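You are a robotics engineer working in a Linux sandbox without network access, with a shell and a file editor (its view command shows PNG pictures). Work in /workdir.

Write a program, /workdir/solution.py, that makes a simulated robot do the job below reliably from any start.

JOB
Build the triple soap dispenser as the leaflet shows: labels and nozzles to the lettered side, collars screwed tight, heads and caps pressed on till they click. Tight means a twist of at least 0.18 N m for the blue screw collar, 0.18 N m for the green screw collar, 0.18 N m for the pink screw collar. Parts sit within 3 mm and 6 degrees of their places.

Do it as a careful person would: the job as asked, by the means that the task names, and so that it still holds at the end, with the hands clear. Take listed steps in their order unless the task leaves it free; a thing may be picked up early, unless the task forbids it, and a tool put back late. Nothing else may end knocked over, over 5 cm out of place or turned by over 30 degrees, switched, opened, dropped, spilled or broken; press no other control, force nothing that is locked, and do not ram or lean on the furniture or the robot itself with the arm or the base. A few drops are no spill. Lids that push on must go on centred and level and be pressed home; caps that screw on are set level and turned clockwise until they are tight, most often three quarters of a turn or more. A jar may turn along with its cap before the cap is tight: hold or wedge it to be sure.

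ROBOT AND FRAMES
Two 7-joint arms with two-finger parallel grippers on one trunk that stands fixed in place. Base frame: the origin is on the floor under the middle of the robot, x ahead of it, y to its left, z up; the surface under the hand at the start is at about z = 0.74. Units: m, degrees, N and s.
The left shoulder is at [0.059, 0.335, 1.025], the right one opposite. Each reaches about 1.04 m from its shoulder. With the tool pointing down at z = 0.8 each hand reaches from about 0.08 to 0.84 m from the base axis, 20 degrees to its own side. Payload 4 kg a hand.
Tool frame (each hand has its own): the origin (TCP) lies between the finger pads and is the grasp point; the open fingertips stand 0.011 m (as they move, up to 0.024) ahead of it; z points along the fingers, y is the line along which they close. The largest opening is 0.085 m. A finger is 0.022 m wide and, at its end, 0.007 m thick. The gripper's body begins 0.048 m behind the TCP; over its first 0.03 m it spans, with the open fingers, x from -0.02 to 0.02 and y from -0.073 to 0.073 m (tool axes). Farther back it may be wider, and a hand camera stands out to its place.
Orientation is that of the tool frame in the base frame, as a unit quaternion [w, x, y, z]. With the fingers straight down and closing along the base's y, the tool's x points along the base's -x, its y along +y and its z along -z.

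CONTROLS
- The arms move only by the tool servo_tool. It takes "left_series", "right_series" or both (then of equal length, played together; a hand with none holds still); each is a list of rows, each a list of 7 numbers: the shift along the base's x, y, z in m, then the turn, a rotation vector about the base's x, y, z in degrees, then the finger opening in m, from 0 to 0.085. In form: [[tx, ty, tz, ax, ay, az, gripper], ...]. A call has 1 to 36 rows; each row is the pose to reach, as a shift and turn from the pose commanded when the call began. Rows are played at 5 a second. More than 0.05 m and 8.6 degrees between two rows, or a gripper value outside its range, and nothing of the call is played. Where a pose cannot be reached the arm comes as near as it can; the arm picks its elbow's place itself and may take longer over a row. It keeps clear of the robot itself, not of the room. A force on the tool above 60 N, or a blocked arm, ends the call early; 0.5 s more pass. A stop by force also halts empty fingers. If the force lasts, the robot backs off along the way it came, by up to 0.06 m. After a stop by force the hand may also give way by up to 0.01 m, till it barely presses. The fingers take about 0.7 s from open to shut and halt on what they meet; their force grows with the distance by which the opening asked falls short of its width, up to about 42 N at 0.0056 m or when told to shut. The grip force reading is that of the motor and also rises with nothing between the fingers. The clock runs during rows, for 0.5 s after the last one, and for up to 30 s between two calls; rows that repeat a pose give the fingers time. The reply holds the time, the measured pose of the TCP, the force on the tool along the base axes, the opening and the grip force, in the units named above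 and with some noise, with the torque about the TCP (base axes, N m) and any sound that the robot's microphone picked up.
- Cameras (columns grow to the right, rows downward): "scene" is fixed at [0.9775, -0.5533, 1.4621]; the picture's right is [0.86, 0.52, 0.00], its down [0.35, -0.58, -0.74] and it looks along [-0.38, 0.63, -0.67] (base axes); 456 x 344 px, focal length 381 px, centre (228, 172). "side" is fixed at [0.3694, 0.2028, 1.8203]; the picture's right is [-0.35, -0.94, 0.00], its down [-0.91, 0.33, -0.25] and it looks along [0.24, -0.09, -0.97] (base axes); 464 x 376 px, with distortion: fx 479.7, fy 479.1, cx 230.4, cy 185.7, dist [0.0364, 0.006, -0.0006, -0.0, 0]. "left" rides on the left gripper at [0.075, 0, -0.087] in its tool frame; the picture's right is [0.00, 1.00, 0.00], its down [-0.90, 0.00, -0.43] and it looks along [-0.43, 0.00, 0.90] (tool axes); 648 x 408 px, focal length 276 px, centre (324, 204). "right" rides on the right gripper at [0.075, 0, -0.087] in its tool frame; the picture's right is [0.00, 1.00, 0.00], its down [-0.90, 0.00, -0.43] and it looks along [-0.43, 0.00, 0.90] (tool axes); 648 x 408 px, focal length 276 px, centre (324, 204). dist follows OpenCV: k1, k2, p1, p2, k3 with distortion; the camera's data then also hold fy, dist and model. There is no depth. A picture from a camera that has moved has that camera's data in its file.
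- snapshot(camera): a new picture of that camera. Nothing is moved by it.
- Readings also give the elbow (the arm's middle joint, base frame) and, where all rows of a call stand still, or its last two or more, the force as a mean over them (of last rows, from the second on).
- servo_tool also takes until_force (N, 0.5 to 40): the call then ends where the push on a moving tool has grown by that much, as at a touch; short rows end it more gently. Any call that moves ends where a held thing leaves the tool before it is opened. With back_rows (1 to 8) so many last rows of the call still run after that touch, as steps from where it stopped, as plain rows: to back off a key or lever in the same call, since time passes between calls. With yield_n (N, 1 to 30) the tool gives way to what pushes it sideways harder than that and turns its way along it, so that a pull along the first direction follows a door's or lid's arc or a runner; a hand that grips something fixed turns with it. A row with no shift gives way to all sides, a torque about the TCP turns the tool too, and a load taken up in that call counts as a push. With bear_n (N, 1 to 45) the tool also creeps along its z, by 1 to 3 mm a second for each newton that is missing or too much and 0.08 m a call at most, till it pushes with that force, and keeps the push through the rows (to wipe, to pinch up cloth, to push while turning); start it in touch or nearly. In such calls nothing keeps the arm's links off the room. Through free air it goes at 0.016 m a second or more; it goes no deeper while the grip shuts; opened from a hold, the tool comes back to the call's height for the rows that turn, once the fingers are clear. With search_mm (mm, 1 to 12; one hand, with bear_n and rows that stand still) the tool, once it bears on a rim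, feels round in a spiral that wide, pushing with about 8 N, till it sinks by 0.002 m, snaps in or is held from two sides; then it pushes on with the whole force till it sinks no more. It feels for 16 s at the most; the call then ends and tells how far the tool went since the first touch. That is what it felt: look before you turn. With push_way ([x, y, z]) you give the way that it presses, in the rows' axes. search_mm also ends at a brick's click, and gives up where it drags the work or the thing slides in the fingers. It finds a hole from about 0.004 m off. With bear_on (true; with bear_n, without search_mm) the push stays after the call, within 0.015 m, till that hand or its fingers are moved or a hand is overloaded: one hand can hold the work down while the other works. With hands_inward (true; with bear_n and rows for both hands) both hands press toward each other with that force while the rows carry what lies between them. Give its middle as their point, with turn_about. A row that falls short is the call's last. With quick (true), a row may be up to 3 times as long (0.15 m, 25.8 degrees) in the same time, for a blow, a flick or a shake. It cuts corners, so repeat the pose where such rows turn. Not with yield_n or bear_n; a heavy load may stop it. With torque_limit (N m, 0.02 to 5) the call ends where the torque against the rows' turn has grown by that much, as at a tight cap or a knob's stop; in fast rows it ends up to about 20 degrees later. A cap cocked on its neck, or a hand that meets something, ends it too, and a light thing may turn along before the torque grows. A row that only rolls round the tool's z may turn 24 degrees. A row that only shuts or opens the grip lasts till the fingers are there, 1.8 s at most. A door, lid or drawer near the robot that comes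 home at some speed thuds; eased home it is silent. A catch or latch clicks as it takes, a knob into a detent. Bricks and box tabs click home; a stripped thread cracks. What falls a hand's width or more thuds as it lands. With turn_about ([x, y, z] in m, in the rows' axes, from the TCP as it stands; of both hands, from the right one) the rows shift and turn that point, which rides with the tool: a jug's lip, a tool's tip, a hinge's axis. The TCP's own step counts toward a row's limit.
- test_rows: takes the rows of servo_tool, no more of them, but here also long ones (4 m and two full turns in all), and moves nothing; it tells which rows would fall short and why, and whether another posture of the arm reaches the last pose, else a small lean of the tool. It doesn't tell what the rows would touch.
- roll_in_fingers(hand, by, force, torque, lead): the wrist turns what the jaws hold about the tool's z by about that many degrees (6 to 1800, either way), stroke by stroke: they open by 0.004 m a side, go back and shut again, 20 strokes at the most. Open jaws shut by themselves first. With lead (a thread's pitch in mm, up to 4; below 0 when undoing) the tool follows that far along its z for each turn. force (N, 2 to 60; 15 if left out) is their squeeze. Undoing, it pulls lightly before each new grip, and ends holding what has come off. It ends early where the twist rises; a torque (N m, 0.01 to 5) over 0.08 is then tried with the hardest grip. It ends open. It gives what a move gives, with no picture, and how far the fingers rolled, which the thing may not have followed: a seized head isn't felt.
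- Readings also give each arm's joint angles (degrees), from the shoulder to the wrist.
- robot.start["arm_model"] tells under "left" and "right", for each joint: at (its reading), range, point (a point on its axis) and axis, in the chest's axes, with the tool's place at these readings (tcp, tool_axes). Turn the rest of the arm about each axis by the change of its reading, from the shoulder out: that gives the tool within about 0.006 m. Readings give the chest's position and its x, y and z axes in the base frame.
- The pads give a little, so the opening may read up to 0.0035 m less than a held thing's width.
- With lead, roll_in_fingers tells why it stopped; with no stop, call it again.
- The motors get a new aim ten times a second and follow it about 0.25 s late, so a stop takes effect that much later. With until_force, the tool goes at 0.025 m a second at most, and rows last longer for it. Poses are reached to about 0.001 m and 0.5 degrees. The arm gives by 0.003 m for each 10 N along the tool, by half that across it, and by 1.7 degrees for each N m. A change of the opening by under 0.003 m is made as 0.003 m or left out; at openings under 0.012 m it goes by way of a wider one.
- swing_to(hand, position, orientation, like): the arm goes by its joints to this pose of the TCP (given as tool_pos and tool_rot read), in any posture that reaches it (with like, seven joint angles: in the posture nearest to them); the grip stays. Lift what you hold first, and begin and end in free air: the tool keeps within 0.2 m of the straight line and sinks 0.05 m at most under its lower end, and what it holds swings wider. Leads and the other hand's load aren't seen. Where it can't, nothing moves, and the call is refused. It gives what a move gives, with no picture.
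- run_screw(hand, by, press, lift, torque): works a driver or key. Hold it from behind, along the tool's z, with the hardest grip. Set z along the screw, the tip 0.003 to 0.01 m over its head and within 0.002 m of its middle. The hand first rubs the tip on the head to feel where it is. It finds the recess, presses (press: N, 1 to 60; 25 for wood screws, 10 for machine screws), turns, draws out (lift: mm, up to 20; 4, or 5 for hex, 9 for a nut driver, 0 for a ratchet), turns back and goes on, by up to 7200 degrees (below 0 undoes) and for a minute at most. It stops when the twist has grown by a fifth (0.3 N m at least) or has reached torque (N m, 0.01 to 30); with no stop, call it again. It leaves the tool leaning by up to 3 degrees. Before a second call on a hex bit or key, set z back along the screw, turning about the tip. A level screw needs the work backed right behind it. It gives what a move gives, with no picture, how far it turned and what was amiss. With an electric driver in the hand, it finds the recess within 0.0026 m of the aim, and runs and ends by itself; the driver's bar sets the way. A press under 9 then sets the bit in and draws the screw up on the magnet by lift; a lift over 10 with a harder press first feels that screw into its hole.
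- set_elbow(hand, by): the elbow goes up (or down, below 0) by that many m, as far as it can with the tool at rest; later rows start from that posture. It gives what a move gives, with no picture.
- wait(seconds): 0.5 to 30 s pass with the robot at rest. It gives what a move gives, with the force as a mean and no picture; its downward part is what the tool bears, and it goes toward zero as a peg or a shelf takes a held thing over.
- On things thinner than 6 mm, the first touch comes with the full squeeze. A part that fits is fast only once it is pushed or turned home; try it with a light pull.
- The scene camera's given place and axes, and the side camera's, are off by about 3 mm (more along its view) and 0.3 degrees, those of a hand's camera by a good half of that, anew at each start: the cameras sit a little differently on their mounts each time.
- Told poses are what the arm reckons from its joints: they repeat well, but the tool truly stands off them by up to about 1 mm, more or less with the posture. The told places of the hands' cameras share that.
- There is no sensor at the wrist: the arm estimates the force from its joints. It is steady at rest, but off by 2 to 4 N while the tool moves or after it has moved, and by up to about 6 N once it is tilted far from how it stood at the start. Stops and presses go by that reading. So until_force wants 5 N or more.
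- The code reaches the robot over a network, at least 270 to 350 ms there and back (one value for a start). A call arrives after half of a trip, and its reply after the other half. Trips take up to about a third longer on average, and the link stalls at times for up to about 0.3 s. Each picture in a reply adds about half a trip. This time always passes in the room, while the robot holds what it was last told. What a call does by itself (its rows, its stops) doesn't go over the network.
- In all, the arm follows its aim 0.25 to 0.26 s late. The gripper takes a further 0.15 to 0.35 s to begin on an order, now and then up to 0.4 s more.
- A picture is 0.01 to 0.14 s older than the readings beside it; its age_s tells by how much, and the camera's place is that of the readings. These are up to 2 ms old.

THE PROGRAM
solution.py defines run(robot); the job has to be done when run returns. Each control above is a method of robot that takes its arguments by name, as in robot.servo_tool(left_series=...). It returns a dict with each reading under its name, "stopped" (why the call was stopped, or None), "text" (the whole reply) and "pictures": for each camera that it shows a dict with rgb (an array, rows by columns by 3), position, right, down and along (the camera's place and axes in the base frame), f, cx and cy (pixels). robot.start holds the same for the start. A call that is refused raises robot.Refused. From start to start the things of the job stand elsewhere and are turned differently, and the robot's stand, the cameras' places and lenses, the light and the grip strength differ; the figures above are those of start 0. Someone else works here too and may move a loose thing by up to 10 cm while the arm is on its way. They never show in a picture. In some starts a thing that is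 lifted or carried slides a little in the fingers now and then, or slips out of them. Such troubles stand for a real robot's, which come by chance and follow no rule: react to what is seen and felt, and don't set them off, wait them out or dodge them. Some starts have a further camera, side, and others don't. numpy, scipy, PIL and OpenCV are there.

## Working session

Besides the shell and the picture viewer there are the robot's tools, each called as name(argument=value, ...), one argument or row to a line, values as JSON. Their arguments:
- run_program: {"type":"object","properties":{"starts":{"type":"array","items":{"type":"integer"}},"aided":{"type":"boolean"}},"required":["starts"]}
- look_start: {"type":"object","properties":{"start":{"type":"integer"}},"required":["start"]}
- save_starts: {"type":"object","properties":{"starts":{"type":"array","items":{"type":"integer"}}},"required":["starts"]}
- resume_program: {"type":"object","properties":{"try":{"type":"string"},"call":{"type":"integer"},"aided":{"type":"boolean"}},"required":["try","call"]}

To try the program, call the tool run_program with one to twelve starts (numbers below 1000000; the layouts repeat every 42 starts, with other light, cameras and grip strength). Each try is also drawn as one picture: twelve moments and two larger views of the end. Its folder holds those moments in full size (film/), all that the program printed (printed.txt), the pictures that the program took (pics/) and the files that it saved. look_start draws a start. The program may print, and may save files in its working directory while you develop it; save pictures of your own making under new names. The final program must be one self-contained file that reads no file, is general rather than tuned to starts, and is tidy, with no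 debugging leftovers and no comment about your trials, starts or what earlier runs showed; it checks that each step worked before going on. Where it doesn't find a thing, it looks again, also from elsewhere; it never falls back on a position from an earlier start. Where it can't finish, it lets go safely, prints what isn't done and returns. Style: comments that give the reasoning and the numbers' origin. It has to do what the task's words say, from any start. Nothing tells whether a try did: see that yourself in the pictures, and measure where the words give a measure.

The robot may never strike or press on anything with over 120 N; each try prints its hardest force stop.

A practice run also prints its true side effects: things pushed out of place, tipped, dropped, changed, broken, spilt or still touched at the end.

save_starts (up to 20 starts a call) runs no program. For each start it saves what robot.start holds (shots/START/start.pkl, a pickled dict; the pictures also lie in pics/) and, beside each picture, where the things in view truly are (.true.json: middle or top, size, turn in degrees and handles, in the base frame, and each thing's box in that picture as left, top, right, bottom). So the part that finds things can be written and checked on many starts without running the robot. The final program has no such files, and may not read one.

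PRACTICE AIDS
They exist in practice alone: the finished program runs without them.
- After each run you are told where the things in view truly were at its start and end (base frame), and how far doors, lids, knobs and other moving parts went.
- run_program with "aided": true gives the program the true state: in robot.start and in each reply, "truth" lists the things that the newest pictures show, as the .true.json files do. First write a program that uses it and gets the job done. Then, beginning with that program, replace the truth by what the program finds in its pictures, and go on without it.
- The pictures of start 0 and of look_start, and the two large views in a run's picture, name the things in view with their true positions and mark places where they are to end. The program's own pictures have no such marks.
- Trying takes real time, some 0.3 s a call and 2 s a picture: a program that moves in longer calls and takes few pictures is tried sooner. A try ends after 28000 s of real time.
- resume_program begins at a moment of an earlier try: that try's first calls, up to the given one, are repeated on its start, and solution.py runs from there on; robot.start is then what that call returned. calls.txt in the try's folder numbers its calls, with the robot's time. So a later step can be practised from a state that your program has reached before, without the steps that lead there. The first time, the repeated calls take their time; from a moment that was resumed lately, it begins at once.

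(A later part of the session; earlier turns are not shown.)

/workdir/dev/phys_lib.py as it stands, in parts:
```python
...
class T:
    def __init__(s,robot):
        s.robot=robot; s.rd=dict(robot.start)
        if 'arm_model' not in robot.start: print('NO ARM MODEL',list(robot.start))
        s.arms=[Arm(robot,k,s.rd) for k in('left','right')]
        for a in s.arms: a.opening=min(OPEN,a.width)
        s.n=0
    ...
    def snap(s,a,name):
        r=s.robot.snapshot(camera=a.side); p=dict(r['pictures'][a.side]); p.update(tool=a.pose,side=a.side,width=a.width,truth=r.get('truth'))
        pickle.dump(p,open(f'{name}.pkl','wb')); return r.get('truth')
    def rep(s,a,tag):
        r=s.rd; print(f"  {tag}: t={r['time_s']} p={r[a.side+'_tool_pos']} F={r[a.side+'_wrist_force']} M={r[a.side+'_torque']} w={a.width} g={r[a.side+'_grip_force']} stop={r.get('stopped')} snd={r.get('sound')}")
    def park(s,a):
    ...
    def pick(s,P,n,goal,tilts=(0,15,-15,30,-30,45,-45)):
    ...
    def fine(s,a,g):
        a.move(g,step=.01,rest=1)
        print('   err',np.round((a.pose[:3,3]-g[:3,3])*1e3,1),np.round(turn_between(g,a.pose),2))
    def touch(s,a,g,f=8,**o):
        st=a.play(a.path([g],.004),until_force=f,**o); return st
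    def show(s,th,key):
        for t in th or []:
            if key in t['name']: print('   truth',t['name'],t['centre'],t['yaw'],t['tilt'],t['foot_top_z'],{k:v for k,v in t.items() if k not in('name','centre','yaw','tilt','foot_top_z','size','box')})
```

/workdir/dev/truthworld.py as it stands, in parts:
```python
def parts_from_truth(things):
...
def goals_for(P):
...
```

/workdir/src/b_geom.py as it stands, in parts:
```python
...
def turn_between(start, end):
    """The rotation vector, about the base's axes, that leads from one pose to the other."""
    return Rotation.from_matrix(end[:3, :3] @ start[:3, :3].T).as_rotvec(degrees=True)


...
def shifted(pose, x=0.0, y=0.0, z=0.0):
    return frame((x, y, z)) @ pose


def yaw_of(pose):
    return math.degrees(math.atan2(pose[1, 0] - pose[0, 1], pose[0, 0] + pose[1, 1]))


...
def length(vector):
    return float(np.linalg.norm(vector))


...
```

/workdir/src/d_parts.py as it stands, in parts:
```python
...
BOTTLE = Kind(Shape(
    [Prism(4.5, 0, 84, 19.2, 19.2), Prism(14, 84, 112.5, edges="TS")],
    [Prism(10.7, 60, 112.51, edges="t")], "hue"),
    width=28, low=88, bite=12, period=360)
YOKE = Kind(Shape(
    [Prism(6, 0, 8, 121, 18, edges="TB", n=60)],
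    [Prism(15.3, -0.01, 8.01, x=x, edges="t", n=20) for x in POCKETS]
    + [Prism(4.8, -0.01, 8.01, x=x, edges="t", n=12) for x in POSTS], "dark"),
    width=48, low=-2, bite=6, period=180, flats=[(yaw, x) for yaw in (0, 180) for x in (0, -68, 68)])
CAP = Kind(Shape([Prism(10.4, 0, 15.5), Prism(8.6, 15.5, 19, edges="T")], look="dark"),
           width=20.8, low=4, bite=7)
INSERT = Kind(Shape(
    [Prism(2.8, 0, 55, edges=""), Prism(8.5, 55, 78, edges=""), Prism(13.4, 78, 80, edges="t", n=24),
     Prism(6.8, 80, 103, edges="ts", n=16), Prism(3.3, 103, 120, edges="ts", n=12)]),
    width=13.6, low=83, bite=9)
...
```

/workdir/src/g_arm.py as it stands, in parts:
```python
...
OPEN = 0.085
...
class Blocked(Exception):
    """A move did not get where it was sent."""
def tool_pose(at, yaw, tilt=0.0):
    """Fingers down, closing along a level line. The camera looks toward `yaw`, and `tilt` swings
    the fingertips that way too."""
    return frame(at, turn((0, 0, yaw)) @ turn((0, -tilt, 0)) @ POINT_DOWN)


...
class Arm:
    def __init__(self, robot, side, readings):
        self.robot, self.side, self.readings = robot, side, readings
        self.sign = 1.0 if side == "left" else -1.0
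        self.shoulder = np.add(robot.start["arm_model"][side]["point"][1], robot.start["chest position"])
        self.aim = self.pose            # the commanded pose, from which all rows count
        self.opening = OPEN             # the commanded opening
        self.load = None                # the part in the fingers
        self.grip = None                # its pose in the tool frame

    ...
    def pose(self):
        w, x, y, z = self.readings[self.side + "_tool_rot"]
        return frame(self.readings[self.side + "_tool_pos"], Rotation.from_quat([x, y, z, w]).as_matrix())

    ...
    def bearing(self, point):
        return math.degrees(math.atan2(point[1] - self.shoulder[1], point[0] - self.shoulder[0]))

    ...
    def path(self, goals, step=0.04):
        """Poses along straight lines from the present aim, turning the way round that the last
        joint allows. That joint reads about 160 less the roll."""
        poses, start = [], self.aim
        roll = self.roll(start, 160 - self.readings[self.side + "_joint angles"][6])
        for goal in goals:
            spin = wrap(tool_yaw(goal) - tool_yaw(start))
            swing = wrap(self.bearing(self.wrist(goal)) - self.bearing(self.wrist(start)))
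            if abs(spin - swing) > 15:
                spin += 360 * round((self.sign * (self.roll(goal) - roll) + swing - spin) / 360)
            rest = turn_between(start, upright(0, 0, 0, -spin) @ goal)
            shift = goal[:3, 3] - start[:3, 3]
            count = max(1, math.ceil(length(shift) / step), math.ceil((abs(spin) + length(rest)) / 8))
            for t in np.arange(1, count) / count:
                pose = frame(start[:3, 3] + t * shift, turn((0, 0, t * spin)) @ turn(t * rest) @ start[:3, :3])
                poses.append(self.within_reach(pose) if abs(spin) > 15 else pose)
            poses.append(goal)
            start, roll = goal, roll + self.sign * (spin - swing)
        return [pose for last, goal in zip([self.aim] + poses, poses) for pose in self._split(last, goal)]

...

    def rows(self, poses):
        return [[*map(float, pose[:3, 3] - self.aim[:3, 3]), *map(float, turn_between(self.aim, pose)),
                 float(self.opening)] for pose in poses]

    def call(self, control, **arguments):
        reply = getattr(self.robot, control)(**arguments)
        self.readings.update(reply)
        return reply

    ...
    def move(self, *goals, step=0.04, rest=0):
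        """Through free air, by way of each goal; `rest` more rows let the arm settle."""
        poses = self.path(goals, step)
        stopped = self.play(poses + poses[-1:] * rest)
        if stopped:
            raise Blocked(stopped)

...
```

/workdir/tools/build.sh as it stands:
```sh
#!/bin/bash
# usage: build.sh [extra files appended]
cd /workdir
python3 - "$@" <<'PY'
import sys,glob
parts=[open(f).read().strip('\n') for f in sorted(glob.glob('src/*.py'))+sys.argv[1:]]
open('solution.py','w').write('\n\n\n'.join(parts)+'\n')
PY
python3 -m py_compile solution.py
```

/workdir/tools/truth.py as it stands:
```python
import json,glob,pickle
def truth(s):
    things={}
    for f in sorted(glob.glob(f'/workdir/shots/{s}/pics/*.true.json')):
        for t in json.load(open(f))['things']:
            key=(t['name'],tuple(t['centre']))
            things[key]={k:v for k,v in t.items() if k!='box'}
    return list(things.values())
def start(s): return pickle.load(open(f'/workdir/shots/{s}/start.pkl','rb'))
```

run_program(
  starts=[2],
  aided=true,
)

```text
start 2: the program crashed; ended at 185 s after 92 calls; force stops 0; side effects: none; picture: runs/010_start2/film.png
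truly, at the start (base frame, m): dispenser stand middle [0.429, -0.031, 0.796], turned 10.0 degrees; blue dispenser bottle middle [0.57, 0.081, 0.796], turned 52.0 degrees; pump insert middle [0.587, -0.297, 0.812], turned -116.0 degrees; green dispenser bottle middle [0.356, 0.209, 0.796], turned -113.0 degrees; pump insert middle [0.565, -0.342, 0.812], turned -116.0 degrees; pink dispenser bottle middle [0.474, 0.111, 0.796], turned 59.0 degrees; pump insert middle [0.543, -0.387, 0.812], turned -116.0 degrees; yoke plate middle [0.449, 0.332, 0.758], turned -96.0 degrees; blue screw collar middle [0.678, -0.317, 0.749], turned 9.0 degrees; blue pump head middle [0.345, -0.25, 0.75], turned -115.0 degrees; green screw collar middle [0.484, -0.18, 0.749], turned -96.0 degrees; green pump head middle [0.406, -0.281, 0.75], turned 6.0 degrees; pink screw collar middle [0.334, -0.353, 0.749], turned -43.0 degrees; pink pump head middle [0.657, -0.199, 0.75], turned -116.0 degrees; lock cap middle [0.403, 0.097, 0.749], turned 142.0 degrees; lock cap middle [0.578, 0.227, 0.749], turned 50.0 degrees
truly, at the end (base frame, m): dispenser stand middle [0.428, -0.031, 0.796], turned 9.0 degrees; blue dispenser bottle middle [0.361, -0.043, 0.804], turned 9.0 degrees; pump insert middle [0.587, -0.297, 0.812], turned -116.0 degrees; green dispenser bottle middle [0.428, -0.031, 0.804], turned 10.0 degrees; pump insert middle [0.565, -0.342, 0.812], turned -116.0 degrees; pink dispenser bottle middle [0.495, -0.02, 0.804], turned 10.0 degrees; pump insert middle [0.543, -0.387, 0.812], turned -116.0 degrees; yoke plate middle [0.428, -0.032, 0.838], turned -170.0 degrees; blue screw collar middle [0.678, -0.317, 0.749], turned 9.0 degrees; blue pump head middle [0.345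, -0.25, 0.75], turned -115.0 degrees; green screw collar middle [0.484, -0.18, 0.749], turned -96.0 degrees; green pump head middle [0.406, -0.281, 0.75], turned 6.0 degrees; pink screw collar middle [0.334, -0.353, 0.749], turned -43.0 degrees; pink pump head middle [0.657, -0.199, 0.75], turned -116.0 degrees; lock cap middle [0.315, -0.05, 0.853], turned 116.0 degrees; lock cap middle [0.578, 0.227, 0.749], turned 50.0 degrees
1, -0.4, 9.2] M=[-0.19, -0.22, 0.04] w=0.048 g=42.6 stop=None snd=None
   dz 27.5 _torque: [-0.13, 0.05, -0.14]
right_grip_width: 0.0376
right_grip_force: 0.1
right_joint angles: [-105.1, -19.3, -59.3, 105.6, -16.6, 84.7, -25.2]
right_elbow: [0.089, -0.1889, 1.42]
left joints allow a turn about the tool's z of: [270.0, -170.0]
the left tool went since the first touch: [0.0001, 0.0, 0.0001]
chest position: [-0.0002, 0.0, 1.0247]
chest axes: [[1.0, 0.0, 0.0002], [0.0, 1.0, 0.0], [-0.0002, 0.0, 1.0]]
  open: t=142.4 p=[0.4289, -0.03, 0.8809] F=[-1.7, 0.5, -0.4] M=[-0.24, -0.26, 0.12] w=0.0579 g=0.1 stop=None snd=None
   truth yoke plate [0.43, -0.032, 0.838] -170.0 0 [0.834, 0.842] {}
   goal [ 0.429  -0.031   0.8335] -170
cap0 left cost 2.4 tilt 0 roll 207 201
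  grip: t=154.1 p=[0.4024, 0.0983, 0.7642] F=[1.9, -1.8, 2.3] M=[0.24, 0.12, -0.01] w=0.0208 g=42.4 stop=None snd=None
   err [-0.7  1.5 -5.1] [ 0.4  -0.09 -1.  ]
  touch: t=163.6 p=[0.3161, -0.0501, 0.8676] F=[1.0, -2.9, 0.3] M=[0.05, -0.01, -0.04] w=0.0208 g=42.7 stop=stopped in row 5 (left hand): the force on the tool changed by as much as was asked; the commanded pose now lies on the row's line, as far along as the tool got snd=None
   dz 1.9
  search: t=181.1 p=[0.3149, -0.0492, 0.8672] F=[-3.5, -7.6, 6.6] M=[-0.08, -0.08, 0.02] w=0.0208 g=43.0 stop=None snd=None
   dz 1.5 .26, 0.15, -0.14]
right_grip_width: 0.0376
right_grip_force: 0.1
right_joint angles: [-105.1, -19.2, -59.3, 105.6, -16.6, 84.7, -25.2]
right_elbow: [0.089, -0.1889, 1.42]
left joints allow a turn about the tool's z of: [250.0, -200.0]
the left tool went since the first touch: [-0.0013, 0.0007, 0.0]
chest position: [-0.0002, -0.0002, 1.0247]
chest axes: [[1.0, 0.0, 0.0001], [0.0, 1.0, 0.0002], [-0.0001, -0.0002, 1.0]]
  open: t=182.9 p=[0.3149, -0.0492, 0.8672] F=[-1.0, -0.7, 0.3] M=[0.11, -0.19, 0.03] w=0.0307 g=0.1 stop=None snd=None
Traceback (most recent call last):
  File "solution.py", line 594, in run
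    a.move(shifted(e,z=.05),step=.02,rest=1); s.show(s.snap(a,n+'_5'),n[:4] if n[:3]!='cap' else 'cap'); print('   goal',np.round(pl.goal[:3,3],4),round(yaw_of(pl.goal)))
    ~~~~~~^^^^^^^^^^^^^^^^^^^^^^^^^^^^^^^^^^
  File "solution.py", line 396, in move
    raise Blocked(stopped)
<run_path>.Blocked: fell short
```

```bash
cd /workdir && cut -c1-330 runs/010_start2/printed.txt | grep -v '^right_\|^chest' | head -70; cat runs/010_start2/calls.txt | tail -22 | cut -c1-200
```

```text
{'stopped': None, 'text': 'left hand would fall short: row 2, 3 (row 2: joint 4 at its end (1 is at the shoulder); short by 0.412 m and 0.0 degrees; another posture of the arm reaches the last pose)', 'left hand would fall short': 'row 2, 3 (row 2: joint 4 at its end (1 is at the shoulder); short by 0.412 m and 0.0 degrees; anot
{'stopped': None, 'text': 'every row is in reach', 'every row is in reach': '', 'pictures': {}}
blue bottle left cost 0.1 tilt 0 roll 259 241
  grip: t=17.1 p=[0.5703, 0.0817, 0.8515] F=[0.7, 0.0, 0.1] M=[-0.12, 0.14, 0.14] w=0.0264 g=42.6 stop=None snd=None
   err [-0.3  0.7  0.3] [0.15 0.12 0.07]
  touch: t=29.6 p=[0.3634, -0.0426, 0.8596] F=[-1.6, 0.3, 1.6] M=[-0.12, -0.39, -0.1] w=0.0264 g=42.7 stop=stopped in row 9 (left hand): the force on the tool changed by as much as was asked; the commanded pose now lies on the row's line, as far along as the tool got snd=None
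   dz 0.1
  open: t=31.2 p=[0.3634, -0.0425, 0.8597] F=[-1.3, 0.3, 1.2] M=[-0.11, -0.35, -0.1] w=0.0376 g=0.1 stop=None snd=None
   truth blue dispenser bottle [0.363, -0.042, 0.804] 10.0 0 [0.748, 0.861] {}
   truth blue screw collar [0.678, -0.317, 0.749] 9.0 0 [0.74, 0.758] {}
   truth blue pump head [0.345, -0.25, 0.75] -115.0 0 [0.74, 0.76] {}
   goal [ 0.362  -0.0428  0.748 ] 10
green bottle right cost 0.5 tilt 0 roll 174 29
  grip: t=49.5 p=[0.3562, 0.2089, 0.8511] F=[0.9, -0.6, 0.7] M=[0.07, 0.15, -0.04] w=0.0269 g=42.4 stop=None snd=None
   err [ 0.2 -0.   0.1] [-0.09  0.15 -0.06]
  touch: t=63.9 p=[0.4291, -0.0307, 0.8591] F=[-1.2, 0.0, 0.9] M=[-0.13, 0.05, -0.03] w=0.0269 g=42.6 stop=stopped in row 9 (right hand): the force on the tool changed by as much as was asked; the commanded pose now lies on the row's line, as far along as the tool got snd=None
   dz 0.0
  open: t=65.3 p=[0.4291, -0.0307, 0.8592] F=[-1.2, 0.3, 0.4] M=[-0.11, 0.06, -0.04] w=0.0376 g=0.1 stop=None snd=None
   truth green dispenser bottle [0.43, -0.031, 0.804] 10.0 0 [0.748, 0.861] {}
   truth green screw collar [0.484, -0.18, 0.749] -96.0 0 [0.74, 0.758] {}
   truth green pump head [0.406, -0.281, 0.75] 6.0 0 [0.74, 0.76] {}
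   goal [ 0.429 -0.031  0.748] 10
pink bottle right cost 0.1 tilt 0 roll 198 236
  grip: t=81.7 p=[0.4744, 0.1105, 0.8514] F=[-1.7, 0.6, 1.7] M=[-0.17, -0.08, -0.06] w=0.0269 g=42.4 stop=None snd=None
   err [ 0.2 -0.2 -0.4] [0.18 0.05 0.23]
  touch: t=94.1 p=[0.4963, -0.0194, 0.8597] F=[-1.1, 0.0, 7.1] M=[-0.28, 0.28, -0.1] w=0.0269 g=42.7 stop=None snd=None
   dz 0.3
  open: t=95.9 p=[0.4963, -0.0197, 0.8597] F=[0.6, 0.3, 0.2] M=[-0.18, 0.25, -0.08] w=0.0376 g=0.1 stop=None snd=None
   truth pink dispenser bottle [0.496, -0.019, 0.804] 10.0 0 [0.748, 0.861] {}
   truth pink screw collar [0.334, -0.353, 0.749] -43.0 0 [0.74, 0.758] {}
   truth pink pump head [0.657, -0.199, 0.75] -116.0 0 [0.74, 0.76] {}
   goal [ 0.496  -0.0192  0.748 ] 10
yoke left cost 2.6 tilt 0 roll 264 235
  grip: t=112.8 p=[0.4479, 0.3319, 0.7742] F=[-0.3, 0.2, 0.6] M=[-0.22, -0.14, -0.22] w=0.048 g=42.3 stop=None snd=None
   err [-1.   0.4  0.1] [-0.19  0.12  0.03]
  touch: t=122.9 p=[0.4286, -0.0298, 0.8812] F=[0.9, -2.3, 0.0] M=[0.2, 0.24, 0.02] w=0.048 g=42.6 stop=stopped in row 4 (left hand): the force on the tool changed by as much as was asked; the commanded pose now lies on the row's line, as far along as the tool got snd=None
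   dz 27.5
  search: t=140.4 p=[0.429, -0.0302, 0.8812] F=[-3.1, -0.4, 9.2] M=[-0.19, -0.22, 0.04] w=0.048 g=42.6 stop=None snd=None
   dz 27.5 _torque: [-0.13, 0.05, -0.14]
left joints allow a turn about the tool's z of: [270.0, -170.0]
the left tool went since the first touch: [0.0001, 0.0, 0.0001]
  open: t=142.4 p=[0.4289, -0.03, 0.8809] F=[-1.7, 0.5, -0.4] M=[-0.24, -0.26, 0.12] w=0.0579 g=0.1 stop=None snd=None
   truth yoke plate [0.43, -0.032, 0.838] -170.0 0 [0.834, 0.842] {}
   goal [ 0.429  -0.031   0.8335] -170
cap0 left cost 2.4 tilt 0 roll 207 201
  grip: t=154.1 p=[0.4024, 0.0983, 0.7642] F=[1.9, -1.8, 2.3] M=[0.24, 0.12, -0.01] w=0.0208 g=42.4 stop=None snd=None
   err [-0.7  1.5 -5.1] [ 0.4  -0.09 -1.  ]
  touch: t=163.6 p=[0.3161, -0.0501, 0.8676] F=[1.0, -2.9, 0.3] M=[0.05, -0.01, -0.04] w=0.0208 g=42.7 stop=stopped in row 5 (left hand): the force on the tool changed by as much as was asked; the commanded pose now lies on the row's line, as far along as the tool got snd=None
   dz 1.9
  search: t=181.1 p=[0.3149, -0.0492, 0.8672] F=[-3.5, -7.6, 6.6] M=[-0.08, -0.08, 0.02] w=0.0208 g=43.0 stop=None snd=None
   dz 1.5 .26, 0.15, -0.14]
left joints allow a turn about the tool's z of: [250.0, -200.0]
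the left tool went since the first touch: [-0.0013, 0.0007, 0.0]
  open: t=182.9 p=[0.3149, -0.0492, 0.8672] F=[-1.0, -0.7, 0.3] M=[0.11, -0.19, 0.03] w=0.0307 g=0.1 stop=None snd=None
Traceback (most recent call last):
  File "solution.py", line 594, in run
    a.move(shifted(e,z=.05),step=.02,rest=1); s.show(s.snap(a,n+'_5'),n[:4] if n[:3]!='cap' else 'cap'); print('   goal',np.round(pl.goal[:3,3],4),round(yaw_of(pl.goal)))
    ~~~~~~^^^^^^^^^^^^^^^^^^^^^^^^^^^^^^^^^^
  File "solution.py", line 396, in move
    raise Blocked(stopped)
<run_path>.Blocked: fell short
71 122.9 s servo_tool
72 140.4 s servo_tool
73 142.4 s servo_tool
74 143.9 s servo_tool
75 144.3 s snapshot
76 145.5 s servo_tool
77 147.6 s servo_tool
78 147.9 s snapshot
79 149.7 s servo_tool
80 150.1 s snapshot
81 151.9 s servo_tool
82 154.1 s servo_tool
83 156.3 s servo_tool
84 156.7 s snapshot
85 158.9 s servo_tool
86 159.4 s snapshot
87 161.2 s servo_tool
88 161.5 s snapshot
89 163.6 s servo_tool
90 181.1 s servo_tool
91 182.9 s servo_tool
92 184.6 s servo_tool
```

View /workdir/runs/010_start2/film.png

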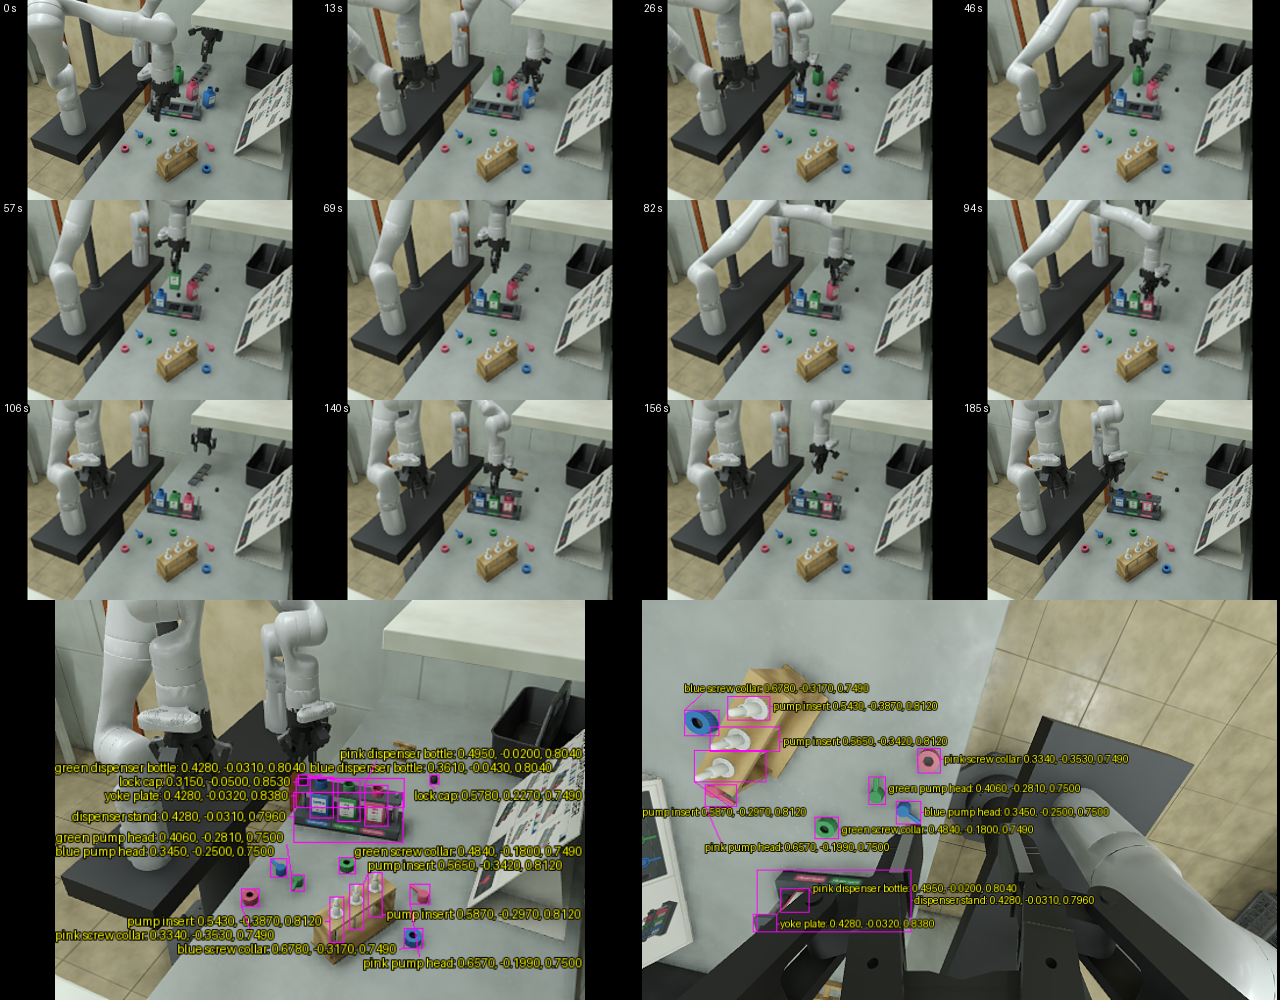

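```bash
cd /workdir && python3 - <<'EOF'
import sys; sys.path.insert(0,'tools')
from truth import *
import numpy as np
print({tuple(start(s)['chest position']) for s in range(42)})
E=np.array([start(s)['left_elbow']+start(s)['right_elbow'] for s in range(42)]); print(E.min(0),E.max(0))
E=np.array([start(s)['left_tool_pos']+start(s)['right_tool_pos'] for s in range(42)]); print(E.min(0),E.max(0))
s=open('dev/phys_lib.py').read()
s=s.replace("if 'arm_model' not in robot.start: print('NO ARM MODEL',list(robot.start))","if 'arm_model' not in robot.start: robot.start['arm_model']={'left':{'point':[0,[.06,.335,0]]},'right':{'point':[0,[.06,-.335,0]]}}; print('no arm model')")
open('dev/phys_lib.py','w').write(s)
EOF
cat > dev/phys2.py <<'EOF'
def run(robot):
    s=T(robot); a=s.arms[0]
    print(robot.start['text'])
    print(robot.test_rows(left_series=[[0,0,.05,0,0,0,.03]])['text'])
    r=robot.servo_tool(left_series=[[0,0,.017*k,0,0,0,.031] for k in(1,2,3,3)])
    print(r['text'])
EOF
tools/build.sh dev/truthworld.py dev/phys_lib.py dev/phys2.py
```

```text
{(-0.0, -0.0, 1.0247), (0.0001, -0.0002, 1.0247), (-0.0003, 0.0001, 1.0245), (-0.0, 0.0001, 1.0249), (0.0001, 0.0001, 1.0247), (-0.0001, -0.0001, 1.0247), (0.0002, 0.0001, 1.0249), (0.0, 0.0001, 1.0248), (-0.0002, 0.0, 1.0249), (0.0, -0.0002, 1.0248), (-0.0001, -0.0, 1.0249), (-0.0002, 0.0001, 1.0247), (0.0, -0.0001, 1.025), (0.0, 0.0, 1.0249), (0.0, 0.0001, 1.0247), (0.0002, -0.0001, 1.0246), (-0.0001, -0.0, 1.0248), (0.0, -0.0001, 1.0249), (-0.0001, 0.0001, 1.0247), (-0.0001, -0.0001, 1.0249), (-0.0, -0.0, 1.0248), (0.0, 0.0001, 1.0246), (0.0001, 0.0002, 1.0247), (-0.0001, 0.0001, 1.0251), (-0.0001, 0.0, 1.0247), (0.0001, 0.0001, 1.0248), (-0.0, -0.0001, 1.0248), (-0.0001, -0.0001, 1.0248)}
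[ 0.1519  0.2211  1.304   0.178  -0.5199  1.3542] [ 0.303   0.5489  1.4347  0.2908 -0.2291  1.4281]
[ 0.376  -0.0214  0.9921  0.4154 -0.6188  0.9893] [ 0.5421  0.3761  1.0881  0.5322 -0.0816  1.0951]
```

resume_program(
  try="010_start2",
  call=91,
  aided=true,
)

```text
start 2: the program ran to its end; ended at 185 s after 2 calls; force stops 0; side effects: none; picture: runs/011_start2/film.png
truly, at the start (base frame, m): dispenser stand middle [0.429, -0.031, 0.796], turned 10.0 degrees; blue dispenser bottle middle [0.57, 0.081, 0.796], turned 52.0 degrees; pump insert middle [0.587, -0.297, 0.812], turned -116.0 degrees; green dispenser bottle middle [0.356, 0.209, 0.796], turned -113.0 degrees; pump insert middle [0.565, -0.342, 0.812], turned -116.0 degrees; pink dispenser bottle middle [0.474, 0.111, 0.796], turned 59.0 degrees; pump insert middle [0.543, -0.387, 0.812], turned -116.0 degrees; yoke plate middle [0.449, 0.332, 0.758], turned -96.0 degrees; blue screw collar middle [0.678, -0.317, 0.749], turned 9.0 degrees; blue pump head middle [0.345, -0.25, 0.75], turned -115.0 degrees; green screw collar middle [0.484, -0.18, 0.749], turned -96.0 degrees; green pump head middle [0.406, -0.281, 0.75], turned 6.0 degrees; pink screw collar middle [0.334, -0.353, 0.749], turned -43.0 degrees; pink pump head middle [0.657, -0.199, 0.75], turned -116.0 degrees; lock cap middle [0.403, 0.097, 0.749], turned 142.0 degrees; lock cap middle [0.578, 0.227, 0.749], turned 50.0 degrees
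truly, at the end (base frame, m): dispenser stand middle [0.428, -0.031, 0.796], turned 9.0 degrees; blue dispenser bottle middle [0.361, -0.043, 0.804], turned 9.0 degrees; pump insert middle [0.587, -0.297, 0.812], turned -116.0 degrees; green dispenser bottle middle [0.428, -0.031, 0.804], turned 10.0 degrees; pump insert middle [0.565, -0.342, 0.812], turned -116.0 degrees; pink dispenser bottle middle [0.495, -0.02, 0.804], turned 10.0 degrees; pump insert middle [0.543, -0.387, 0.812], turned -116.0 degrees; yoke plate middle [0.428, -0.032, 0.838], turned -170.0 degrees; blue screw collar middle [0.678, -0.317, 0.749], turned 9.0 degrees; blue pump head middle [0.345, -0.25, 0.75], turned -115.0 degrees; green screw collar middle [0.484, -0.18, 0.749], turned -96.0 degrees; green pump head middle [0.406, -0.281, 0.75], turned 6.0 degrees; pink screw collar middle [0.334, -0.353, 0.749], turned -43.0 degrees; pink pump head middle [0.657, -0.199, 0.75], turned -116.0 degrees; lock cap middle [0.316, -0.05, 0.853], turned 112.0 degrees; lock cap middle [0.578, 0.227, 0.749], turned 50.0 degrees
time_s: 182.9
left_tool_pos: [0.315, -0.0489, 0.8673]
left_tool_rot: [0.001, 0.948, -0.32, 0.0]
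left_wrist_force: [-1.0, -0.7, 0.3]
left_mean force: [-0.92, -0.64, 0.52]
left_torque: [0.11, -0.19, 0.03]
left_grip_width: 0.0307
left_grip_force: 0.1
left_joint angles: [57.2, 31.4, 2.0, 99.7, -1.5, 48.8, -17.2]
left_elbow: [0.183, 0.148, 1.3838]
right_tool_pos: [0.3001, -0.4202, 1.0799]
right_tool_rot: [-0.001, 0.798, -0.603, 0.001]
right_wrist_force: [0.3, 0.7, 0.5]
right_mean force: [0.33, 0.73, 0.45]
right_torque: [-0.26, 0.15, -0.14]
right_grip_width: 0.0376
right_grip_force: 0.1
right_joint angles: [-105.1, -19.2, -59.3, 105.6, -16.6, 84.7, -25.2]
right_elbow: [0.0889, -0.1891, 1.4202]
left joints allow a turn about the tool's z of: [250.0, -190.0]
chest position: [-0.0001, 0.0, 1.0247]
chest axes: [[1.0, 0.0, 0.0], [0.0, 1.0, 0.0], [0.0, 0.0, 1.0]]
every row is in reach
time_s: 184.9
left_tool_pos: [0.3156, -0.0442, 0.9145]
left_tool_rot: [-0.002, 0.947, -0.32, -0.003]
left_wrist_force: [1.7, 0.5, -0.4]
left_torque: [-0.01, 0.27, -0.14]
left_grip_width: 0.0307
left_grip_force: 0.1
left_joint angles: [56.8, 27.4, 2.0, 96.3, -1.1, 56.7, -17.1]
left_elbow: [0.17, 0.1712, 1.3981]
right_tool_pos: [0.3001, -0.4202, 1.0799]
right_tool_rot: [0.0, 0.798, -0.603, 0.0]
right_wrist_force: [0.6, 0.6, 0.2]
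right_torque: [-0.23, 0.19, -0.14]
right_grip_width: 0.0376
right_grip_force: 0.0
right_joint angles: [-105.1, -19.2, -59.3, 105.6, -16.6, 84.7, -25.2]
right_elbow: [0.0889, -0.1891, 1.4202]
left joints allow a turn about the tool's z of: [250.0, -190.0]
chest position: [-0.0001, 0.0, 1.0247]
chest axes: [[1.0, 0.0, 0.0], [0.0, 1.0, 0.0], [0.0, 0.0, 1.0]]
```

```bash
cd /workdir && cat > dev/phys2.py <<'EOF'
def run(robot):
    s=T(robot); a,b=s.arms
    def pr(t): print(t,s.rd['time_s'],s.rd['left_tool_pos'],s.rd['left_joint angles'],s.rd['left_elbow'],s.rd['left_wrist_force'],[l for l in s.rd['text'].split('\n') if not l.startswith(('left','right','chest','time'))])
    a.call('servo_tool',left_series=[[0,0,.017*k,0,0,0,.031] for k in(1,2,3,3)]); pr('up')
    for k in range(3):
        a.call('servo_tool',left_series=[[0,0,0,0,0,0,.031]]*3); pr('hold')
    a.call('servo_tool',left_series=[[0,0,.017*k,0,0,0,.031] for k in(1,2,3,3)]); pr('up')
    a.call('servo_tool',left_series=[[0,0,-.017*k,0,0,0,.031] for k in(1,2,3,3)]); pr('down')
    b.move(tool_pose((.35,-.6,1.08),b.bearing((.35,-.6))-60)); pr('other moved'); print(s.rd['right_joint angles'],s.rd['right_elbow'])
    a.call('servo_tool',left_series=[[0,0,0,0,0,0,.031]]*3); pr('hold')
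    a.call('servo_tool',left_series=[[0,0,.017*k,0,0,0,.031] for k in(1,2,3,3)]); pr('up')
    a.call('servo_tool',left_series=[[0,0,-.017*k,0,0,0,.031] for k in(1,2,3,3)]); pr('down')
    a.call('servo_tool',left_series=[[0,0,-.005*k,0,0,0,.031] for k in range(1,9)]); pr('down .04')
    a.call('servo_tool',left_series=[[0,0,.005*k,0,0,0,.031] for k in range(1,9)]); pr('up .04')
EOF
tools/build.sh dev/truthworld.py dev/phys_lib.py dev/phys2.py
```

```text
(no output)
```

resume_program(
  try="010_start2",
  call=91,
)

```text
start 2: the program ran to its end; ended at 208 s after 12 calls; force stops 0; side effects: none; picture: runs/012_start2/film.png
truly, at the start (base frame, m): dispenser stand middle [0.429, -0.031, 0.796], turned 10.0 degrees; blue dispenser bottle middle [0.57, 0.081, 0.796], turned 52.0 degrees; pump insert middle [0.587, -0.297, 0.812], turned -116.0 degrees; green dispenser bottle middle [0.356, 0.209, 0.796], turned -113.0 degrees; pump insert middle [0.565, -0.342, 0.812], turned -116.0 degrees; pink dispenser bottle middle [0.474, 0.111, 0.796], turned 59.0 degrees; pump insert middle [0.543, -0.387, 0.812], turned -116.0 degrees; yoke plate middle [0.449, 0.332, 0.758], turned -96.0 degrees; blue screw collar middle [0.678, -0.317, 0.749], turned 9.0 degrees; blue pump head middle [0.345, -0.25, 0.75], turned -115.0 degrees; green screw collar middle [0.484, -0.18, 0.749], turned -96.0 degrees; green pump head middle [0.406, -0.281, 0.75], turned 6.0 degrees; pink screw collar middle [0.334, -0.353, 0.749], turned -43.0 degrees; pink pump head middle [0.657, -0.199, 0.75], turned -116.0 degrees; lock cap middle [0.403, 0.097, 0.749], turned 142.0 degrees; lock cap middle [0.578, 0.227, 0.749], turned 50.0 degrees
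truly, at the end (base frame, m): dispenser stand middle [0.428, -0.031, 0.796], turned 9.0 degrees; blue dispenser bottle middle [0.361, -0.043, 0.804], turned 9.0 degrees; pump insert middle [0.587, -0.297, 0.812], turned -116.0 degrees; green dispenser bottle middle [0.428, -0.031, 0.804], turned 10.0 degrees; pump insert middle [0.565, -0.342, 0.812], turned -116.0 degrees; pink dispenser bottle middle [0.495, -0.02, 0.804], turned 10.0 degrees; pump insert middle [0.543, -0.387, 0.812], turned -116.0 degrees; yoke plate middle [0.428, -0.032, 0.838], turned -170.0 degrees; blue screw collar middle [0.678, -0.317, 0.749], turned 9.0 degrees; blue pump head middle [0.345, -0.25, 0.75], turned -115.0 degrees; green screw collar middle [0.484, -0.18, 0.749], turned -96.0 degrees; green pump head middle [0.406, -0.281, 0.75], turned 6.0 degrees; pink screw collar middle [0.334, -0.353, 0.749], turned -43.0 degrees; pink pump head middle [0.657, -0.199, 0.75], turned -116.0 degrees; lock cap middle [0.316, -0.05, 0.853], turned 111.0 degrees; lock cap middle [0.578, 0.227, 0.749], turned 50.0 degrees
up 184.6 [0.316, -0.0436, 0.9149] [56.8, 27.3, 2.0, 96.3, -1.1, 56.8, -17.0] [0.17, 0.1712, 1.3991] [0.6, -1.0, 1.0] []
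hold 186.2 [0.316, -0.0437, 0.9146] [56.8, 27.4, 2.0, 96.3, -1.1, 56.8, -17.0] [0.171, 0.171, 1.3979] [0.6, -0.9, 0.9] []
hold 187.7 [0.316, -0.0436, 0.9146] [56.8, 27.4, 2.0, 96.3, -1.1, 56.8, -17.0] [0.171, 0.171, 1.3979] [0.7, -1.0, 0.9] []
hold 189.2 [0.316, -0.0436, 0.9146] [56.8, 27.4, 2.0, 96.3, -1.1, 56.8, -17.0] [0.171, 0.171, 1.3979] [0.5, -1.0, 1.0] []
up 190.9 [0.3159, -0.0434, 0.9652] [56.7, 23.9, 1.8, 91.4, -0.8, 65.1, -17.3] [0.158, 0.1901, 1.4089] [-1.4, 0.2, -0.6] []
down 192.6 [0.316, -0.0436, 0.9141] [56.4, 27.4, 1.5, 96.3, -0.8, 56.8, -17.3] [0.1721, 0.171, 1.3981] [0.2, -0.9, 1.4] []
other moved 197.5 [0.3161, -0.0436, 0.9144] [56.4, 27.4, 1.5, 96.3, -0.8, 56.7, -17.3] [0.1721, 0.172, 1.3981] [-0.2, 1.5, 0.2] []
[-92.3, 30.7, -80.9, 85.4, 29.9, 89.2, 90.7] [0.041, -0.5379, 1.39]
hold 199.0 [0.3161, -0.0436, 0.9144] [56.4, 27.4, 1.5, 96.3, -0.8, 56.8, -17.3] [0.1721, 0.172, 1.3981] [-0.2, 1.4, 0.5] []
up 200.8 [0.3162, -0.0438, 0.9657] [56.3, 23.9, 1.3, 91.3, -0.6, 65.2, -17.5] [0.159, 0.191, 1.4092] [0.5, -0.7, -1.0] []
down 202.5 [0.3158, -0.0437, 0.9139] [56.1, 27.4, 1.0, 96.3, -0.6, 56.7, -17.6] [0.173, 0.1722, 1.398] [1.0, -0.3, -0.6] []
down .04 204.9 [0.316, -0.044, 0.8734] [56.0, 30.8, 0.8, 99.4, -0.5, 50.3, -17.6] [0.1849, 0.1539, 1.3861] [-0.8, 0.8, -0.8] []
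up .04 207.4 [0.3157, -0.0435, 0.9146] [55.9, 27.4, 0.6, 96.3, -0.4, 56.7, -17.8] [0.1729, 0.1731, 1.3982] [-0.2, 0.2, 1.1] []
```

```bash
cd /workdir && python3 - <<'EOF'
s=open('src/g_arm.py').read()
a=s.index('    def rows(self, poses):')
s=s[:a]+'''    def rows(self, poses, start):
        return [[*map(float, pose[:3, 3] - start[:3, 3]), *map(float, turn_between(start, pose)),
                 float(self.opening)] for pose in poses]

    def call(self, control, **arguments):
        reply = getattr(self.robot, control)(**arguments)
        self.readings.update(reply)
        return reply

    def play(self, poses, **options):
        """Runs the poses as rows and gives the last reply. Rows count from the commanded pose, which
        is not told; counting from the measured one makes each move correct the one before."""
        start = self.pose
        for first in range(0, len(poses), 20):      # 20 rows of 8 degrees stay short of half a turn
            part = poses[first:first + 20]
            reply = self.call("servo_tool", **{self.side + "_series": self.rows(part, start)}, **options)
            if reply["stopped"]:
                break
            start = part[-1]
        return reply

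    def miss(self, goal):
        """How far the tool is from the goal, with a degree counted as 2 mm."""
        return max(length(self.pose[:3, 3] - goal[:3, 3]), 0.002 * length(turn_between(self.pose, goal)))

    def move(self, *goals, step=0.04, within=0.004):
        """Through free air, by way of each goal, to `within` of the last."""
        for _ in range(3):
            poses = self.path(goals, step)
            stopped = self.play(poses + poses[-1:])["stopped"]
            if stopped:
                raise Blocked(stopped)
            goals = goals[-1:]
            if self.miss(goals[0]) <= within:
                return
        if self.miss(goals[0]) > 0.006:
            raise Blocked("the arm fell short")

    def set_fingers(self, opening):
        self.opening = float(np.clip(opening, 0, OPEN))
        self.play([self.pose])
'''
s=s.replace("        self.aim = self.pose            # the commanded pose, from which all rows count\n","")
s=s.replace("from the present aim","from the present pose").replace("poses, start = [], self.aim","poses, start = [], self.pose").replace("zip([self.aim] + poses","zip([self.pose] + poses")
open('src/g_arm.py','w').write(s)
s=open('dev/phys_lib.py').read()
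s=s.replace(',rest=1','').replace('a.aim','a.pose').replace('a.move(g,step=.01)','a.move(g,step=.01,within=.0005)').replace('a.move(shifted(g,z=.03))','a.move(shifted(g,z=.03),within=.002)')
s=s.replace("""stop={r.get('stopped')} snd={r.get('sound')}")""","""{[l[:150] for l in r['text'].split(chr(10)) if not l.startswith(('left_','right_','chest','time','left joints','right joints'))]}")""")
open('dev/phys_lib.py','w').write(s)
EOF
cat > dev/phys1.py <<'EOF'
def run(robot):
    s=T(robot); P=parts_from_truth(robot.start['truth']); G=goals_for(P)
    for n,goal in G[:9]:
        a,e,pl,cz=s.pick(P,n,goal); K=P[n].kind
        depth={BOTTLE:.022,YOKE:.027,CAP:.012,INSERT:.078}[K]
        s.fine(a,shifted(e,z=depth+.012)); s.snap(a,n+'_4'); s.fine(a,shifted(e,z=depth+.003))
        s.touch(a,shifted(e,z=-.004)); s.rep(a,'touch'); print('   dz',round((a.pose[2,3]-e[2,3])*1e3,1))
        if K is CAP:
            for f in (15,25,35,45):
                a.play([a.pose]*8,bear_n=f,push_way=[0,0,-1]); s.rep(a,f'bear{f}'); print('   dz',round((a.pose[2,3]-e[2,3])*1e3,1))
                if 'click' in s.rd['text']: break
        a.set_fingers(K.width+.01); s.rep(a,'open')
        a.move(shifted(e,z=.05),step=.02); s.show(s.snap(a,n+'_5'),n[:8] if K is BOTTLE else n[:3]); print('   goal',np.round(pl.goal[:3,3],4),round(yaw_of(pl.goal)))
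        a.move(shifted(e,z=cz-pl.goal[2,3])); P[n].pose=pl.goal
EOF
tools/build.sh dev/truthworld.py dev/phys_lib.py dev/phys1.py
```

```text
(no output)
```

run_program(
  starts=[2],
  aided=true,
)

```text
start 2: the program ran to its end; ended at 346 s after 213 calls; force stops 0; side effects: none; picture: runs/013_start2/film.png
truly, at the start (base frame, m): dispenser stand middle [0.429, -0.031, 0.796], turned 10.0 degrees; blue dispenser bottle middle [0.57, 0.081, 0.796], turned 52.0 degrees; pump insert middle [0.587, -0.297, 0.812], turned -116.0 degrees; green dispenser bottle middle [0.356, 0.209, 0.796], turned -113.0 degrees; pump insert middle [0.565, -0.342, 0.812], turned -116.0 degrees; pink dispenser bottle middle [0.474, 0.111, 0.796], turned 59.0 degrees; pump insert middle [0.543, -0.387, 0.812], turned -116.0 degrees; yoke plate middle [0.449, 0.332, 0.758], turned -96.0 degrees; blue screw collar middle [0.678, -0.317, 0.749], turned 9.0 degrees; blue pump head middle [0.345, -0.25, 0.75], turned -115.0 degrees; green screw collar middle [0.484, -0.18, 0.749], turned -96.0 degrees; green pump head middle [0.406, -0.281, 0.75], turned 6.0 degrees; pink screw collar middle [0.334, -0.353, 0.749], turned -43.0 degrees; pink pump head middle [0.657, -0.199, 0.75], turned -116.0 degrees; lock cap middle [0.403, 0.097, 0.749], turned 142.0 degrees; lock cap middle [0.578, 0.227, 0.749], turned 50.0 degrees
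truly, at the end (base frame, m): dispenser stand middle [0.43, -0.031, 0.796], turned 10.0 degrees; blue dispenser bottle middle [0.363, -0.042, 0.804], turned 10.0 degrees; pump insert middle [0.362, -0.043, 0.843], turned -80.0 degrees; green dispenser bottle middle [0.43, -0.031, 0.804], turned 10.0 degrees; pump insert middle [0.429, -0.031, 0.843], turned -80.0 degrees; pink dispenser bottle middle [0.496, -0.019, 0.804], turned 9.0 degrees; pump insert middle [0.496, -0.019, 0.843], turned -80.0 degrees; yoke plate middle [0.429, -0.031, 0.838], turned -170.0 degrees; blue screw collar middle [0.678, -0.317, 0.749], turned 9.0 degrees; blue pump head middle [0.345, -0.25, 0.75], turned -115.0 degrees; green screw collar middle [0.484, -0.18, 0.749], turned -96.0 degrees; green pump head middle [0.406, -0.281, 0.75], turned 6.0 degrees; pink screw collar middle [0.334, -0.353, 0.749], turned -43.0 degrees; pink pump head middle [0.657, -0.199, 0.75], turned -116.0 degrees; lock cap middle [0.317, -0.05, 0.851], turned 107.0 degrees; lock cap middle [0.542, -0.012, 0.851], turned 25.0 degrees
lock cap [0.542, -0.012, 0.851] 25.0 0 [0.842, 0.861] {}
   goal [ 0.5413 -0.0112  0.8415] 25
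insert0 right cost 4.1 tilt 0 roll 120 124
  grip: t=248.4 p=[0.5869, -0.2974, 0.8596] F=[-1.0, -0.4, 0.6] M=[0.01, 0.03, -0.08] w=0.0141 g=42.8 []
   err [ 0.5 -0.   0.5] [-0.41 -0.09 -0.03]
   err [ 0.   0.2 -0.1] [ 0.06  0.12 -0.03]
  touch: t=267.9 p=[0.3622, -0.0431, 0.8905] F=[0.1, 0.9, 2.0] M=[-0.25, 0.03, -0.2] w=0.0141 g=42.9 ["stopped in row 2 (right hand): the force on the tool changed by as much as was asked; the commanded pose now lies on the row's line, as far along as t"]
   dz 0.4
  open: t=269.2 p=[0.3622, -0.043, 0.8904] F=[0.1, 1.1, 1.3] M=[-0.24, 0.03, -0.2] w=0.0237 g=0.1 []
   truth pump insert [0.362, -0.043, 0.843] -80.0 0 [0.783, 0.903] {}
   truth pump insert [0.565, -0.342, 0.812] -116.0 0 [0.752, 0.872] {}
   truth pump insert [0.543, -0.387, 0.812] -116.0 0 [0.752, 0.872] {}
   goal [ 0.362  -0.0428  0.7825] -80
insert1 right cost 4.1 tilt 0 roll 115 119
  grip: t=282.0 p=[0.5646, -0.3421, 0.8591] F=[0.3, 0.1, 0.8] M=[-0.07, 0.11, -0.15] w=0.0141 g=42.8 []
   err [-0.2  0.2  0.3] [ 0.23 -0.28  0.35]
   err [ 0.4 -0.1 -0.3] [ 0.11  0.11 -0.13]
  touch: t=301.0 p=[0.4289, -0.0311, 0.89] F=[0.2, -0.1, 0.5] M=[-0.1, 0.25, -0.11] w=0.0141 g=42.8 ["stopped in row 2 (right hand): the force on the tool changed by as much as was asked; the commanded pose now lies on the row's line, as far along as t"]
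   dz 0.4
  open: t=302.5 p=[0.429, -0.0311, 0.89] F=[0.1, -0.1, 0.2] M=[-0.07, 0.25, -0.11] w=0.0237 g=0.1 []
   truth pump insert [0.362, -0.043, 0.843] -80.0 0 [0.783, 0.903] {}
   truth pump insert [0.429, -0.031, 0.843] -80.0 0 [0.783, 0.903] {}
   truth pump insert [0.543, -0.387, 0.812] -116.0 0 [0.752, 0.872] {}
   goal [ 0.429  -0.031   0.7825] -80
insert2 right cost 4.1 tilt 0 roll 110 116
  grip: t=316.3 p=[0.5426, -0.3868, 0.8591] F=[-1.2, 0.1, -0.1] M=[-0.05, -0.16, -0.16] w=0.0141 g=43.0 []
   err [ 0.1  0.7 -0.3] [-0.05  0.31  0.37]
   err [-0.8 -0.6  0.1] [-0.32 -0.36  0.38]
  touch: t=338.2 p=[0.4959, -0.0189, 0.8901] F=[-0.9, 0.4, 7.4] M=[-0.31, 0.23, -0.13] w=0.0141 g=42.7 []
   dz 0.5
  open: t=340.3 p=[0.4958, -0.0189, 0.8901] F=[0.4, 0.8, 0.7] M=[-0.19, 0.1, -0.1] w=0.0237 g=0.0 []
   truth pump insert [0.362, -0.043, 0.843] -80.0 0 [0.783, 0.903] {}
   truth pump insert [0.429, -0.031, 0.843] -80.0 0 [0.783, 0.903] {}
   truth pump insert [0.496, -0.019, 0.843] -80.0 0 [0.783, 0.903] {}
   goal [ 0.496  -0.0192  0.7825] -80
```

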